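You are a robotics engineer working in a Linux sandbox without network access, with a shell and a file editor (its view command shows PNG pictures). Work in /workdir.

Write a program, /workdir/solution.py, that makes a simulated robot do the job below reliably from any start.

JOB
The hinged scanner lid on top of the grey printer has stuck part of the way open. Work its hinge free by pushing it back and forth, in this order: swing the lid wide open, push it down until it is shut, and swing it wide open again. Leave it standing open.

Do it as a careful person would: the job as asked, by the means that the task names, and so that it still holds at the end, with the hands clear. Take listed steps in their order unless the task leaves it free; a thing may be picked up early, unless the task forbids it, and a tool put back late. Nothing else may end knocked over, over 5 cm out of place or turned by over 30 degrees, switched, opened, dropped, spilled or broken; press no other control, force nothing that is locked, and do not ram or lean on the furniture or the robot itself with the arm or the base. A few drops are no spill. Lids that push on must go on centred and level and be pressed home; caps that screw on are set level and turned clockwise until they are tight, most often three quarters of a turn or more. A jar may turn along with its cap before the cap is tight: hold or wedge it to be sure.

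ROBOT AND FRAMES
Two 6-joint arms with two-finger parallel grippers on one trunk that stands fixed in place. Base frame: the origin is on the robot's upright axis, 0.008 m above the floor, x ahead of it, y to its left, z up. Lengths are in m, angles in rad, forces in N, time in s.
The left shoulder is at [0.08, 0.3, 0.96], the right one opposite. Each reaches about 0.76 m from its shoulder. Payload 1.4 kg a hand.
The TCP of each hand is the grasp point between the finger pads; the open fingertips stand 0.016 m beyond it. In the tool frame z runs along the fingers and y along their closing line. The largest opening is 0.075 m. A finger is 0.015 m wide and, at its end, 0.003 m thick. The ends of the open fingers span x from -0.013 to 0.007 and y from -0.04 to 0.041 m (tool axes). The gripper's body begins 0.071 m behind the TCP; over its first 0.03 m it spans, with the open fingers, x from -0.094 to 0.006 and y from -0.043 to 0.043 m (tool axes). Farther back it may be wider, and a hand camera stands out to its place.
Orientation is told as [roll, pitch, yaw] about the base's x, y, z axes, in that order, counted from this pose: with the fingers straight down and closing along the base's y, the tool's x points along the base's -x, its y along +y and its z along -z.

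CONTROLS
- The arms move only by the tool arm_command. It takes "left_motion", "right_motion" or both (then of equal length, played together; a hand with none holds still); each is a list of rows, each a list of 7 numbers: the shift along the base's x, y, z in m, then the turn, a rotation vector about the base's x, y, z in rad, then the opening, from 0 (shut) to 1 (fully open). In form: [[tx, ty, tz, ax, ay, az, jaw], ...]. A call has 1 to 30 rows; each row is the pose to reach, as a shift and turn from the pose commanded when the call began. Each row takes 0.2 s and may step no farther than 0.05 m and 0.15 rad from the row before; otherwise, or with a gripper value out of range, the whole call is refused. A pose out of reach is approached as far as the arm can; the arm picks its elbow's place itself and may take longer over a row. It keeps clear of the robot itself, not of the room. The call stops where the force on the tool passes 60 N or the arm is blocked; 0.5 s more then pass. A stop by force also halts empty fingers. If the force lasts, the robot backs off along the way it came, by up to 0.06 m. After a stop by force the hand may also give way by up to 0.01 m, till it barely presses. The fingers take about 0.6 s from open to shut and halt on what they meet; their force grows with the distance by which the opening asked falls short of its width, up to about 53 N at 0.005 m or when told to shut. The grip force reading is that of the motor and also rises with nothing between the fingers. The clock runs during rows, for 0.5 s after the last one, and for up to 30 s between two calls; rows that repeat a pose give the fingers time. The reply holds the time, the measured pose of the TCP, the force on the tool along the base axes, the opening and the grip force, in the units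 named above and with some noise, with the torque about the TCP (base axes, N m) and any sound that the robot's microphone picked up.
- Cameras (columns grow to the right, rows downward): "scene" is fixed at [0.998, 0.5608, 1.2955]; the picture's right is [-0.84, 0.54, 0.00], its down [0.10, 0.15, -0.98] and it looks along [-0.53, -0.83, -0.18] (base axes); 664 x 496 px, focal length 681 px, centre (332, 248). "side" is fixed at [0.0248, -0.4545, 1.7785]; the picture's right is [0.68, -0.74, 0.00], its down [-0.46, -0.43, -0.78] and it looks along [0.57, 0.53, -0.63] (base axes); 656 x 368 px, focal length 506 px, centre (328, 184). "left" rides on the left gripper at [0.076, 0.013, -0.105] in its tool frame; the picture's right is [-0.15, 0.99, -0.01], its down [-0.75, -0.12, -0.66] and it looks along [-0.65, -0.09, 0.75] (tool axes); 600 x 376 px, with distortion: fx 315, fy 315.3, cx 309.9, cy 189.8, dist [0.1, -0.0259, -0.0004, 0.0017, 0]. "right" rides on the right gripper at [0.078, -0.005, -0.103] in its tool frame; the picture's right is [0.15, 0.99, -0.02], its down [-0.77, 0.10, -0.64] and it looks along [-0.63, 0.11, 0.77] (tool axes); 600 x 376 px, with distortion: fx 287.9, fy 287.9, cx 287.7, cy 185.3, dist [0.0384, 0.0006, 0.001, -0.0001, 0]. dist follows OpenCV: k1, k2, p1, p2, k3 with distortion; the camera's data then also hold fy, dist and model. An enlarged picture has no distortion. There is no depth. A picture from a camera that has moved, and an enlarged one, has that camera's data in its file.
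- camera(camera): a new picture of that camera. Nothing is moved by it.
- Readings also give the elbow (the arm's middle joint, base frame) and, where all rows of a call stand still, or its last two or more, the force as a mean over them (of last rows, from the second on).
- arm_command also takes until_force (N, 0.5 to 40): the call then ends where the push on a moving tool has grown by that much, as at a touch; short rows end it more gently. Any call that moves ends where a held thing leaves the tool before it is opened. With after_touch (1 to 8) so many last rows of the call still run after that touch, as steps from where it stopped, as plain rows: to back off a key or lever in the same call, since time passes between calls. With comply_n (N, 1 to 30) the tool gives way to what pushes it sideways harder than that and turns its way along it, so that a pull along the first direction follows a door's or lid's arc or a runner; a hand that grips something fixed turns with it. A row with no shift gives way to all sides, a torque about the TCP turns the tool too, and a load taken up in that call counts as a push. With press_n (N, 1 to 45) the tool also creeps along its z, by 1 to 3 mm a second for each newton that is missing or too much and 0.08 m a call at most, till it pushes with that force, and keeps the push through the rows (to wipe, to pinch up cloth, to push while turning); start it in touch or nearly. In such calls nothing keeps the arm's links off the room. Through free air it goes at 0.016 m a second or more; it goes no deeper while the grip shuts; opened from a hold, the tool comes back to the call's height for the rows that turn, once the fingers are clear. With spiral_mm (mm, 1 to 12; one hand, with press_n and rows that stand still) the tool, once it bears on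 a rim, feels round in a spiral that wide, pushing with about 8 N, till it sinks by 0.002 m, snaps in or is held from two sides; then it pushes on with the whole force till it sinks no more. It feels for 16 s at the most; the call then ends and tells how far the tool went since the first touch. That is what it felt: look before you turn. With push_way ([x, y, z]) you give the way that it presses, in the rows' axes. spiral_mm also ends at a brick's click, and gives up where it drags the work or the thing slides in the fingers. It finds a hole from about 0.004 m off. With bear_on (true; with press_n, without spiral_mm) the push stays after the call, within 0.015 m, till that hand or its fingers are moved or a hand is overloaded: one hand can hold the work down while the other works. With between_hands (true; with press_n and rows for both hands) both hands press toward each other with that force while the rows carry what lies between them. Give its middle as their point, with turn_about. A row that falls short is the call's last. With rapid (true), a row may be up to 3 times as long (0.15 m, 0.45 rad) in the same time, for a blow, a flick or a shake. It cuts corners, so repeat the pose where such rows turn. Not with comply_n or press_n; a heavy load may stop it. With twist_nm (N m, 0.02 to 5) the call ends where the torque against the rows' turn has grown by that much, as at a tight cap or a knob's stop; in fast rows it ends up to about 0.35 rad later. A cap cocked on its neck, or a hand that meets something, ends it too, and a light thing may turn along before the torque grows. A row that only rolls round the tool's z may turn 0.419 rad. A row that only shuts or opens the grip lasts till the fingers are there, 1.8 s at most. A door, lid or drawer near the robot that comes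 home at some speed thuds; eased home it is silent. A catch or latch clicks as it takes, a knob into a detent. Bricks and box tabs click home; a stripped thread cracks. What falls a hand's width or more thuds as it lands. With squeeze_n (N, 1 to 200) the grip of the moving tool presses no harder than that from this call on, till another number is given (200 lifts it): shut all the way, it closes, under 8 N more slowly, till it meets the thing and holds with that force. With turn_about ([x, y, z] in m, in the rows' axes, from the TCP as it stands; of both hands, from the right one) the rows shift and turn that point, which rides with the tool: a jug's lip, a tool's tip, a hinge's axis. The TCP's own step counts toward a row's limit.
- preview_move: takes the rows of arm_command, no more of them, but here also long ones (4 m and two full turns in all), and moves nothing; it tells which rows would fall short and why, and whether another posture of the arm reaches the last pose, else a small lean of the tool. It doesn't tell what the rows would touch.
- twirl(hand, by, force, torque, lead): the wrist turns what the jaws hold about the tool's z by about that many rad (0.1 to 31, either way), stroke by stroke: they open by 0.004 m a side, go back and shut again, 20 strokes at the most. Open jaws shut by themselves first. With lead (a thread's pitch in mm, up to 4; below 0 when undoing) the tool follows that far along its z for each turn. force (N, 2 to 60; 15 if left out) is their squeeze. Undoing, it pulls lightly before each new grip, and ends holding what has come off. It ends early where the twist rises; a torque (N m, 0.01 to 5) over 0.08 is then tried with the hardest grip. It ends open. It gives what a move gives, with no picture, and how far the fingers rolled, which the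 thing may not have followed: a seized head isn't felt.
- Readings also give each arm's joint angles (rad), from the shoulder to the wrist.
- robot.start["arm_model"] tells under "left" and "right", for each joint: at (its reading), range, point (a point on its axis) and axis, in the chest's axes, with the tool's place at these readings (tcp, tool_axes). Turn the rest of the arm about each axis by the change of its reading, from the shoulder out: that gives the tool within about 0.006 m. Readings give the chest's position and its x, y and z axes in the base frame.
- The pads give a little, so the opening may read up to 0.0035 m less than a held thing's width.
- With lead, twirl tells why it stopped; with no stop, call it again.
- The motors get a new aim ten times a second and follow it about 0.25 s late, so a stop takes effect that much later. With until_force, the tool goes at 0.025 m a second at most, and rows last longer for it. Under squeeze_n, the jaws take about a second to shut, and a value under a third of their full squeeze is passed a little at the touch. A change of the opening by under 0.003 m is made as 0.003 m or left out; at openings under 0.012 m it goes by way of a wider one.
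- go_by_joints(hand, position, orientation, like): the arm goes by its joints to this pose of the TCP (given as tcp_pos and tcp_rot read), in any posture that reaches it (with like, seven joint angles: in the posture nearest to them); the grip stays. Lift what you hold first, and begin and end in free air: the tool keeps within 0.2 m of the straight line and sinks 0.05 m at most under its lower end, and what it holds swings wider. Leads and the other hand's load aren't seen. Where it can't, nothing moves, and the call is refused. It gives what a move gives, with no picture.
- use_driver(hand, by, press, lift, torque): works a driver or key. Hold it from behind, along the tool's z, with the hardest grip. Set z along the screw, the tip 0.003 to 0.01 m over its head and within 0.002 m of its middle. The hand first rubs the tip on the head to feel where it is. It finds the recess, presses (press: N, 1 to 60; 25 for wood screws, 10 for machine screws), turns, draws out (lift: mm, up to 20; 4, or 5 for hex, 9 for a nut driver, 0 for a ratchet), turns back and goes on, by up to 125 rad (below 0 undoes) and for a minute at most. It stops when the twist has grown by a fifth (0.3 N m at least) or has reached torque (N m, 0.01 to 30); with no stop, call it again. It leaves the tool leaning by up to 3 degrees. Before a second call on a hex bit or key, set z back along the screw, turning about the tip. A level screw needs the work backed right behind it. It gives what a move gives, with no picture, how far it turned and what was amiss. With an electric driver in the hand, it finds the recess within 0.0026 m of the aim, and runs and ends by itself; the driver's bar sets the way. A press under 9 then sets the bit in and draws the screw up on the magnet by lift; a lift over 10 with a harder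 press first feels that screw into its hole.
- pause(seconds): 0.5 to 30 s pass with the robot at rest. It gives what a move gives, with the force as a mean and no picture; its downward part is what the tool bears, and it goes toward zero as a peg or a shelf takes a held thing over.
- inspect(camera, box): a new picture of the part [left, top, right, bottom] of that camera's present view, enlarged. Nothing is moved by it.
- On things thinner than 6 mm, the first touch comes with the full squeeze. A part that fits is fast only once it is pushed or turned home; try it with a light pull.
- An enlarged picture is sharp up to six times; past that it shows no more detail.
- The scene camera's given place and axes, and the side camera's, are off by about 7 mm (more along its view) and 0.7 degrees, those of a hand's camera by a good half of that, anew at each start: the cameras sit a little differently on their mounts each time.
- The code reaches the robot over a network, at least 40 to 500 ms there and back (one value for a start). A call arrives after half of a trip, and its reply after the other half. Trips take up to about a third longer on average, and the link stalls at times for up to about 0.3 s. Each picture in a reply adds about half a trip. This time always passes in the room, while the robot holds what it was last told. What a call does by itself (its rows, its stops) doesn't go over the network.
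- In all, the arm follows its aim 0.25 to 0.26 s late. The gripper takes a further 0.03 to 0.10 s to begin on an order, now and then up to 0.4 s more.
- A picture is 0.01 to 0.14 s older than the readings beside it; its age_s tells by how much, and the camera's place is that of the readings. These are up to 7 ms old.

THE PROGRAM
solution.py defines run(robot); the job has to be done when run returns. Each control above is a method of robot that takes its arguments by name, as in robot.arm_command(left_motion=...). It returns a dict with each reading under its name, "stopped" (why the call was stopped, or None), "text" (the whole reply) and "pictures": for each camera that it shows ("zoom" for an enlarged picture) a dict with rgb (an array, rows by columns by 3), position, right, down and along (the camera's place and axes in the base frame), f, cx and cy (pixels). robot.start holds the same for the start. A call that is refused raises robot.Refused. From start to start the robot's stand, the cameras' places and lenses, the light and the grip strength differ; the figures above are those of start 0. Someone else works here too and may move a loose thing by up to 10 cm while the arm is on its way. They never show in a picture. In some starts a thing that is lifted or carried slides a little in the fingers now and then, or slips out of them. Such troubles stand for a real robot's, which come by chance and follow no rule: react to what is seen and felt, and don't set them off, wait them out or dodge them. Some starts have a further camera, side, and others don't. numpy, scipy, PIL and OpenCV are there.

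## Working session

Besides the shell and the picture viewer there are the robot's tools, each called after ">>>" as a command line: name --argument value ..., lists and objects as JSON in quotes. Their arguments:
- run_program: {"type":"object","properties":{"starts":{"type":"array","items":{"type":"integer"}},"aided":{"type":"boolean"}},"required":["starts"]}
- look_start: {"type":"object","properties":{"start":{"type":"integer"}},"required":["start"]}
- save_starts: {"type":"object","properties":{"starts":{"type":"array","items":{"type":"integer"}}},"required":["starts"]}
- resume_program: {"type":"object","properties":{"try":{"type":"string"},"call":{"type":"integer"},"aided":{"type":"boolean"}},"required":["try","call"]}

Start 0 reads:
time_s: 0.0
left_tcp_pos: [0.3974, 0.2986, 0.8845]
left_tcp_rot: [0.003, -0.001, -0.012]
left_force: [-0.2, -0.5, -0.3]
left_ft_torque: [0.03, 0.02, 0.01]
left_finger_gap: 0.075
left_gripper_force: 0.0
left_joint angles: [0.007, 0.468, 0.0, 1.628, 1.044, 1.574, -0.005]
left_elbow: [0.199, 0.2989, 1.1962]
right_tcp_pos: [0.3045, -0.2979, 0.884]
right_tcp_rot: [0.007, 0.003, 0.009]
right_force: [-0.6, -0.1, 0.2]
right_ft_torque: [0.04, 0.0, 0.01]
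right_finger_gap: 0.075
right_gripper_force: 0.0
right_joint angles: [0.005, 0.14, 0.0, 2.066, 0.939, 1.564, -0.003]
right_elbow: [0.1171, -0.2999, 1.2208]
chest position: [-0.0001, -0.0002, 0.9599]
chest axes: [[1.0, 0.0, 0.0], [0.0, 1.0, 0.0], [0.0, 0.0, 1.0]]
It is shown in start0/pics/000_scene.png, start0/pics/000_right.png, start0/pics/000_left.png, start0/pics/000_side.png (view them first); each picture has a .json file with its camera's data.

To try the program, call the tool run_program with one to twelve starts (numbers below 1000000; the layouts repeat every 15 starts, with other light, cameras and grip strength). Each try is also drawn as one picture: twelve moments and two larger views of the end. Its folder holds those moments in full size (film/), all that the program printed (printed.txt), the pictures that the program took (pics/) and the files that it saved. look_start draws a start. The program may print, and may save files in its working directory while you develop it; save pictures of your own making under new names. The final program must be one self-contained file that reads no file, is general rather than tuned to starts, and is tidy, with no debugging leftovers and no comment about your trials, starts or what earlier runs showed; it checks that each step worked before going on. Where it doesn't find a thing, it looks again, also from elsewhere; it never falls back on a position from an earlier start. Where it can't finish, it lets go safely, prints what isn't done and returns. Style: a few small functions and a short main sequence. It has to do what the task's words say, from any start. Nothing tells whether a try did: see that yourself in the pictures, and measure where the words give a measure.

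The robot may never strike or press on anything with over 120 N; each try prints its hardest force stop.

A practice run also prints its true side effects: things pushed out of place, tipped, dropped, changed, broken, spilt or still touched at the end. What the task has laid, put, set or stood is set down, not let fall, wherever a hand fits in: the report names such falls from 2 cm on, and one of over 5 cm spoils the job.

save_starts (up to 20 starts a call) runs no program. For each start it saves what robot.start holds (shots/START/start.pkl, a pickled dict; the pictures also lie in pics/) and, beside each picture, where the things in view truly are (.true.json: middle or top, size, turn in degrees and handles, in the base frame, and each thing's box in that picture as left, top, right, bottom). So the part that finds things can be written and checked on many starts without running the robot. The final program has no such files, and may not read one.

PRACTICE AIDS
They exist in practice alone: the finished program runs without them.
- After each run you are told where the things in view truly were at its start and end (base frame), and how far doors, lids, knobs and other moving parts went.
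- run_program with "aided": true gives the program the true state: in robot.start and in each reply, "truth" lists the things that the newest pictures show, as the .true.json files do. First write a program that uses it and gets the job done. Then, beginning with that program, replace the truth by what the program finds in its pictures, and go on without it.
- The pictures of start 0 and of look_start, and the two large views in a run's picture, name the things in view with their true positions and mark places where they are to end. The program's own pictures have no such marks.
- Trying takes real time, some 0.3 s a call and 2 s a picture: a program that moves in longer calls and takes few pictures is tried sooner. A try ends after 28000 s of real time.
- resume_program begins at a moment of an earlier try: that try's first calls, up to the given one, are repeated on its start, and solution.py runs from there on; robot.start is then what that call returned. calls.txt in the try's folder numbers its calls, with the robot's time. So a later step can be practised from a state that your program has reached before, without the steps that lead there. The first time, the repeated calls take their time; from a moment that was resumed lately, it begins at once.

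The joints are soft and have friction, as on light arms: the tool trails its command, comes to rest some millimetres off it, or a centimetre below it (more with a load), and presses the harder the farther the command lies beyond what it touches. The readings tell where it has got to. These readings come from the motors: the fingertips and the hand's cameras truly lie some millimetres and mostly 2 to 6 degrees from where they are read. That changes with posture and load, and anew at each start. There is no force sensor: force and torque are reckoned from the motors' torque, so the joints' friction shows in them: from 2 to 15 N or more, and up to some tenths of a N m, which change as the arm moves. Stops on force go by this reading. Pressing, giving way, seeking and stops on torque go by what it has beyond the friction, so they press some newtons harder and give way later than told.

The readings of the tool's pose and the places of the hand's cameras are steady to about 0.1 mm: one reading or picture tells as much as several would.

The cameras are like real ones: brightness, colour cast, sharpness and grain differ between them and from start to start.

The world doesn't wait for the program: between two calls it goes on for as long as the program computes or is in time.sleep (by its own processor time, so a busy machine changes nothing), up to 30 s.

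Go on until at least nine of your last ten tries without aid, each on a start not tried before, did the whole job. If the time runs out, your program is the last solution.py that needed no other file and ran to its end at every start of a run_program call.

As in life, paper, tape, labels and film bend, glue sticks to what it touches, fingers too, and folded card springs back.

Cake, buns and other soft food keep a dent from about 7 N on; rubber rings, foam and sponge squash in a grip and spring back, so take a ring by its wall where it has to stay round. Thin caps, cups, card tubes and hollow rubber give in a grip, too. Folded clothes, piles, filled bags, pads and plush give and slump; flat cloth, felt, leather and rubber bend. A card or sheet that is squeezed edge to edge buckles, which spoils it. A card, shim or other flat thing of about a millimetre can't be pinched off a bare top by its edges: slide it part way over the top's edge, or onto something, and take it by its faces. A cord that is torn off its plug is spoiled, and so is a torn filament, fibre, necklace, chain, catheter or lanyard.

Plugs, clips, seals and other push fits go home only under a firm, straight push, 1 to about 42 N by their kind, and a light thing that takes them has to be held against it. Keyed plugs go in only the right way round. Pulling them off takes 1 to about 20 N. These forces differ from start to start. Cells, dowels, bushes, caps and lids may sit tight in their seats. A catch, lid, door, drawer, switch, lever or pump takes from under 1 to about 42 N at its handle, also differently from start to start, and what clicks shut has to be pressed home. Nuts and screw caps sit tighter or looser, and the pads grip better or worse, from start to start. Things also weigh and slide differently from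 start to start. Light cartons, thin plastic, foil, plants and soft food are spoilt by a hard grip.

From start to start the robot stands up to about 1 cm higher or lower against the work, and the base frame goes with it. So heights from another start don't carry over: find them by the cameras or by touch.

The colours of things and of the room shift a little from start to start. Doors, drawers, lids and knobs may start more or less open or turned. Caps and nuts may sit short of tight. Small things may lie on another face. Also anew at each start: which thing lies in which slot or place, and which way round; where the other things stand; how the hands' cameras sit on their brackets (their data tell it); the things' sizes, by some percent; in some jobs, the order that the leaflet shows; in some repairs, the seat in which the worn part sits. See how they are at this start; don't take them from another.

```bash
cd /workdir; ls -laR . | head -50; for f in start0/pics/*.json; do echo $f; cat $f; echo; done; nproc; free -g
```

```text
.:
total 16
drwxr-xr-x  4 agent agent 4096 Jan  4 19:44 .
drwxr-xr-x 22 root  root  4096 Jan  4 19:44 ..
drwxr-xr-x  2 agent agent 4096 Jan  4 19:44 pics
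drwxr-xr-x  3 agent agent 4096 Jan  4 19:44 start0

./pics:
total 8
drwxr-xr-x 2 agent agent 4096 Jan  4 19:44 .
drwxr-xr-x 4 agent agent 4096 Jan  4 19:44 ..

./start0:
total 12
drwxr-xr-x 3 agent agent 4096 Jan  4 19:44 .
drwxr-xr-x 4 agent agent 4096 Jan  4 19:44 ..
drwxr-xr-x 2 agent agent 4096 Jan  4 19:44 pics

./start0/pics:
total 1552
drwxr-xr-x 2 agent agent   4096 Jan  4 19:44 .
drwxr-xr-x 3 agent agent   4096 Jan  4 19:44 ..
-rw-r--r-- 1 agent agent    273 Jan  1  1970 000_left.json
-rw-r--r-- 1 agent agent 317375 Jan  1  1970 000_left.png
-rw-r--r-- 1 agent agent    276 Jan  1  1970 000_right.json
-rw-r--r-- 1 agent agent 337199 Jan  1  1970 000_right.png
-rw-r--r-- 1 agent agent    197 Jan  1  1970 000_scene.json
-rw-r--r-- 1 agent agent 508191 Jan  1  1970 000_scene.png
-rw-r--r-- 1 agent agent    198 Jan  1  1970 000_side.json
-rw-r--r-- 1 agent agent 390630 Jan  1  1970 000_side.png
start0/pics/000_left.json
{"position": [0.3224, 0.313, 0.9906], "right": [0.159, 0.9871, 0.0189], "down": [0.7428, -0.1322, 0.6564], "along": [0.6504, -0.0902, -0.7542], "f": 315.0, "cx": 309.9, "cy": 189.8, "fy": 315.3, "dist": [0.1, -0.0259, -0.0004, 0.0017, 0], "model": "radial", "age_s": 0.106}
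start0/pics/000_right.json
{"position": [0.2255, -0.3045, 0.9872], "right": [-0.1565, 0.9873, 0.0274], "down": [0.7668, 0.1039, 0.6335], "along": [0.6226, 0.1202, -0.7733], "f": 287.9, "cx": 287.7, "cy": 185.3, "fy": 287.9, "dist": [0.0384, 0.0006, 0.001, -0.0001, 0], "model": "radial", "age_s": 0.107}
start0/pics/000_scene.json
{"position": [0.998, 0.5608, 1.2955], "right": [-0.8421, 0.5393, 0.0], "down": [0.0985, 0.1538, -0.9832], "along": [-0.5303, -0.8279, -0.1826], "f": 681.4, "cx": 332.0, "cy": 248.0, "age_s": 0.106}
start0/pics/000_side.json
{"position": [0.0248, -0.4545, 1.7785], "right": [0.6767, -0.7362, 0.0], "down": [-0.4633, -0.4258, -0.7772], "along": [0.5722, 0.526, -0.6292], "f": 505.5, "cx": 328.0, "cy": 184.0, "age_s": 0.112}
2
               total        used        free      shared  buff/cache   available
Mem:               3           0           3           0           0           3
Swap:              0           0           0
```

View /workdir/start0/pics/000_scene.png

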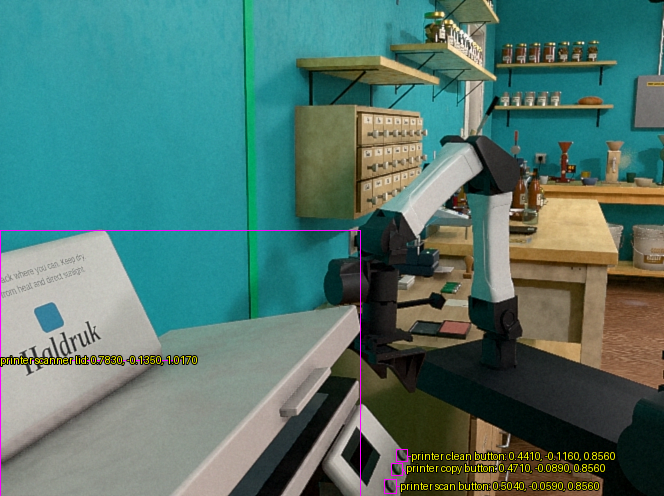

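View /workdir/start0/pics/000_right.png

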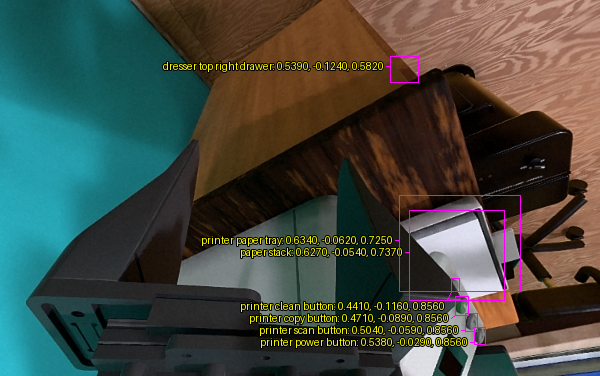

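View /workdir/start0/pics/000_left.png

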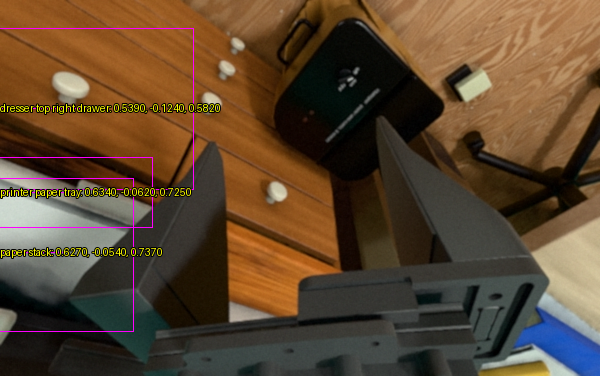

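View /workdir/start0/pics/000_side.png

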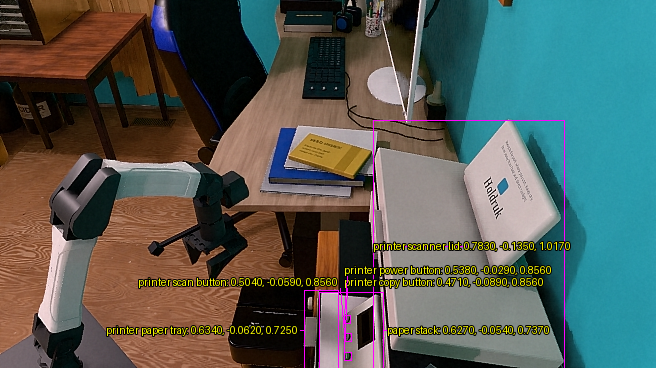

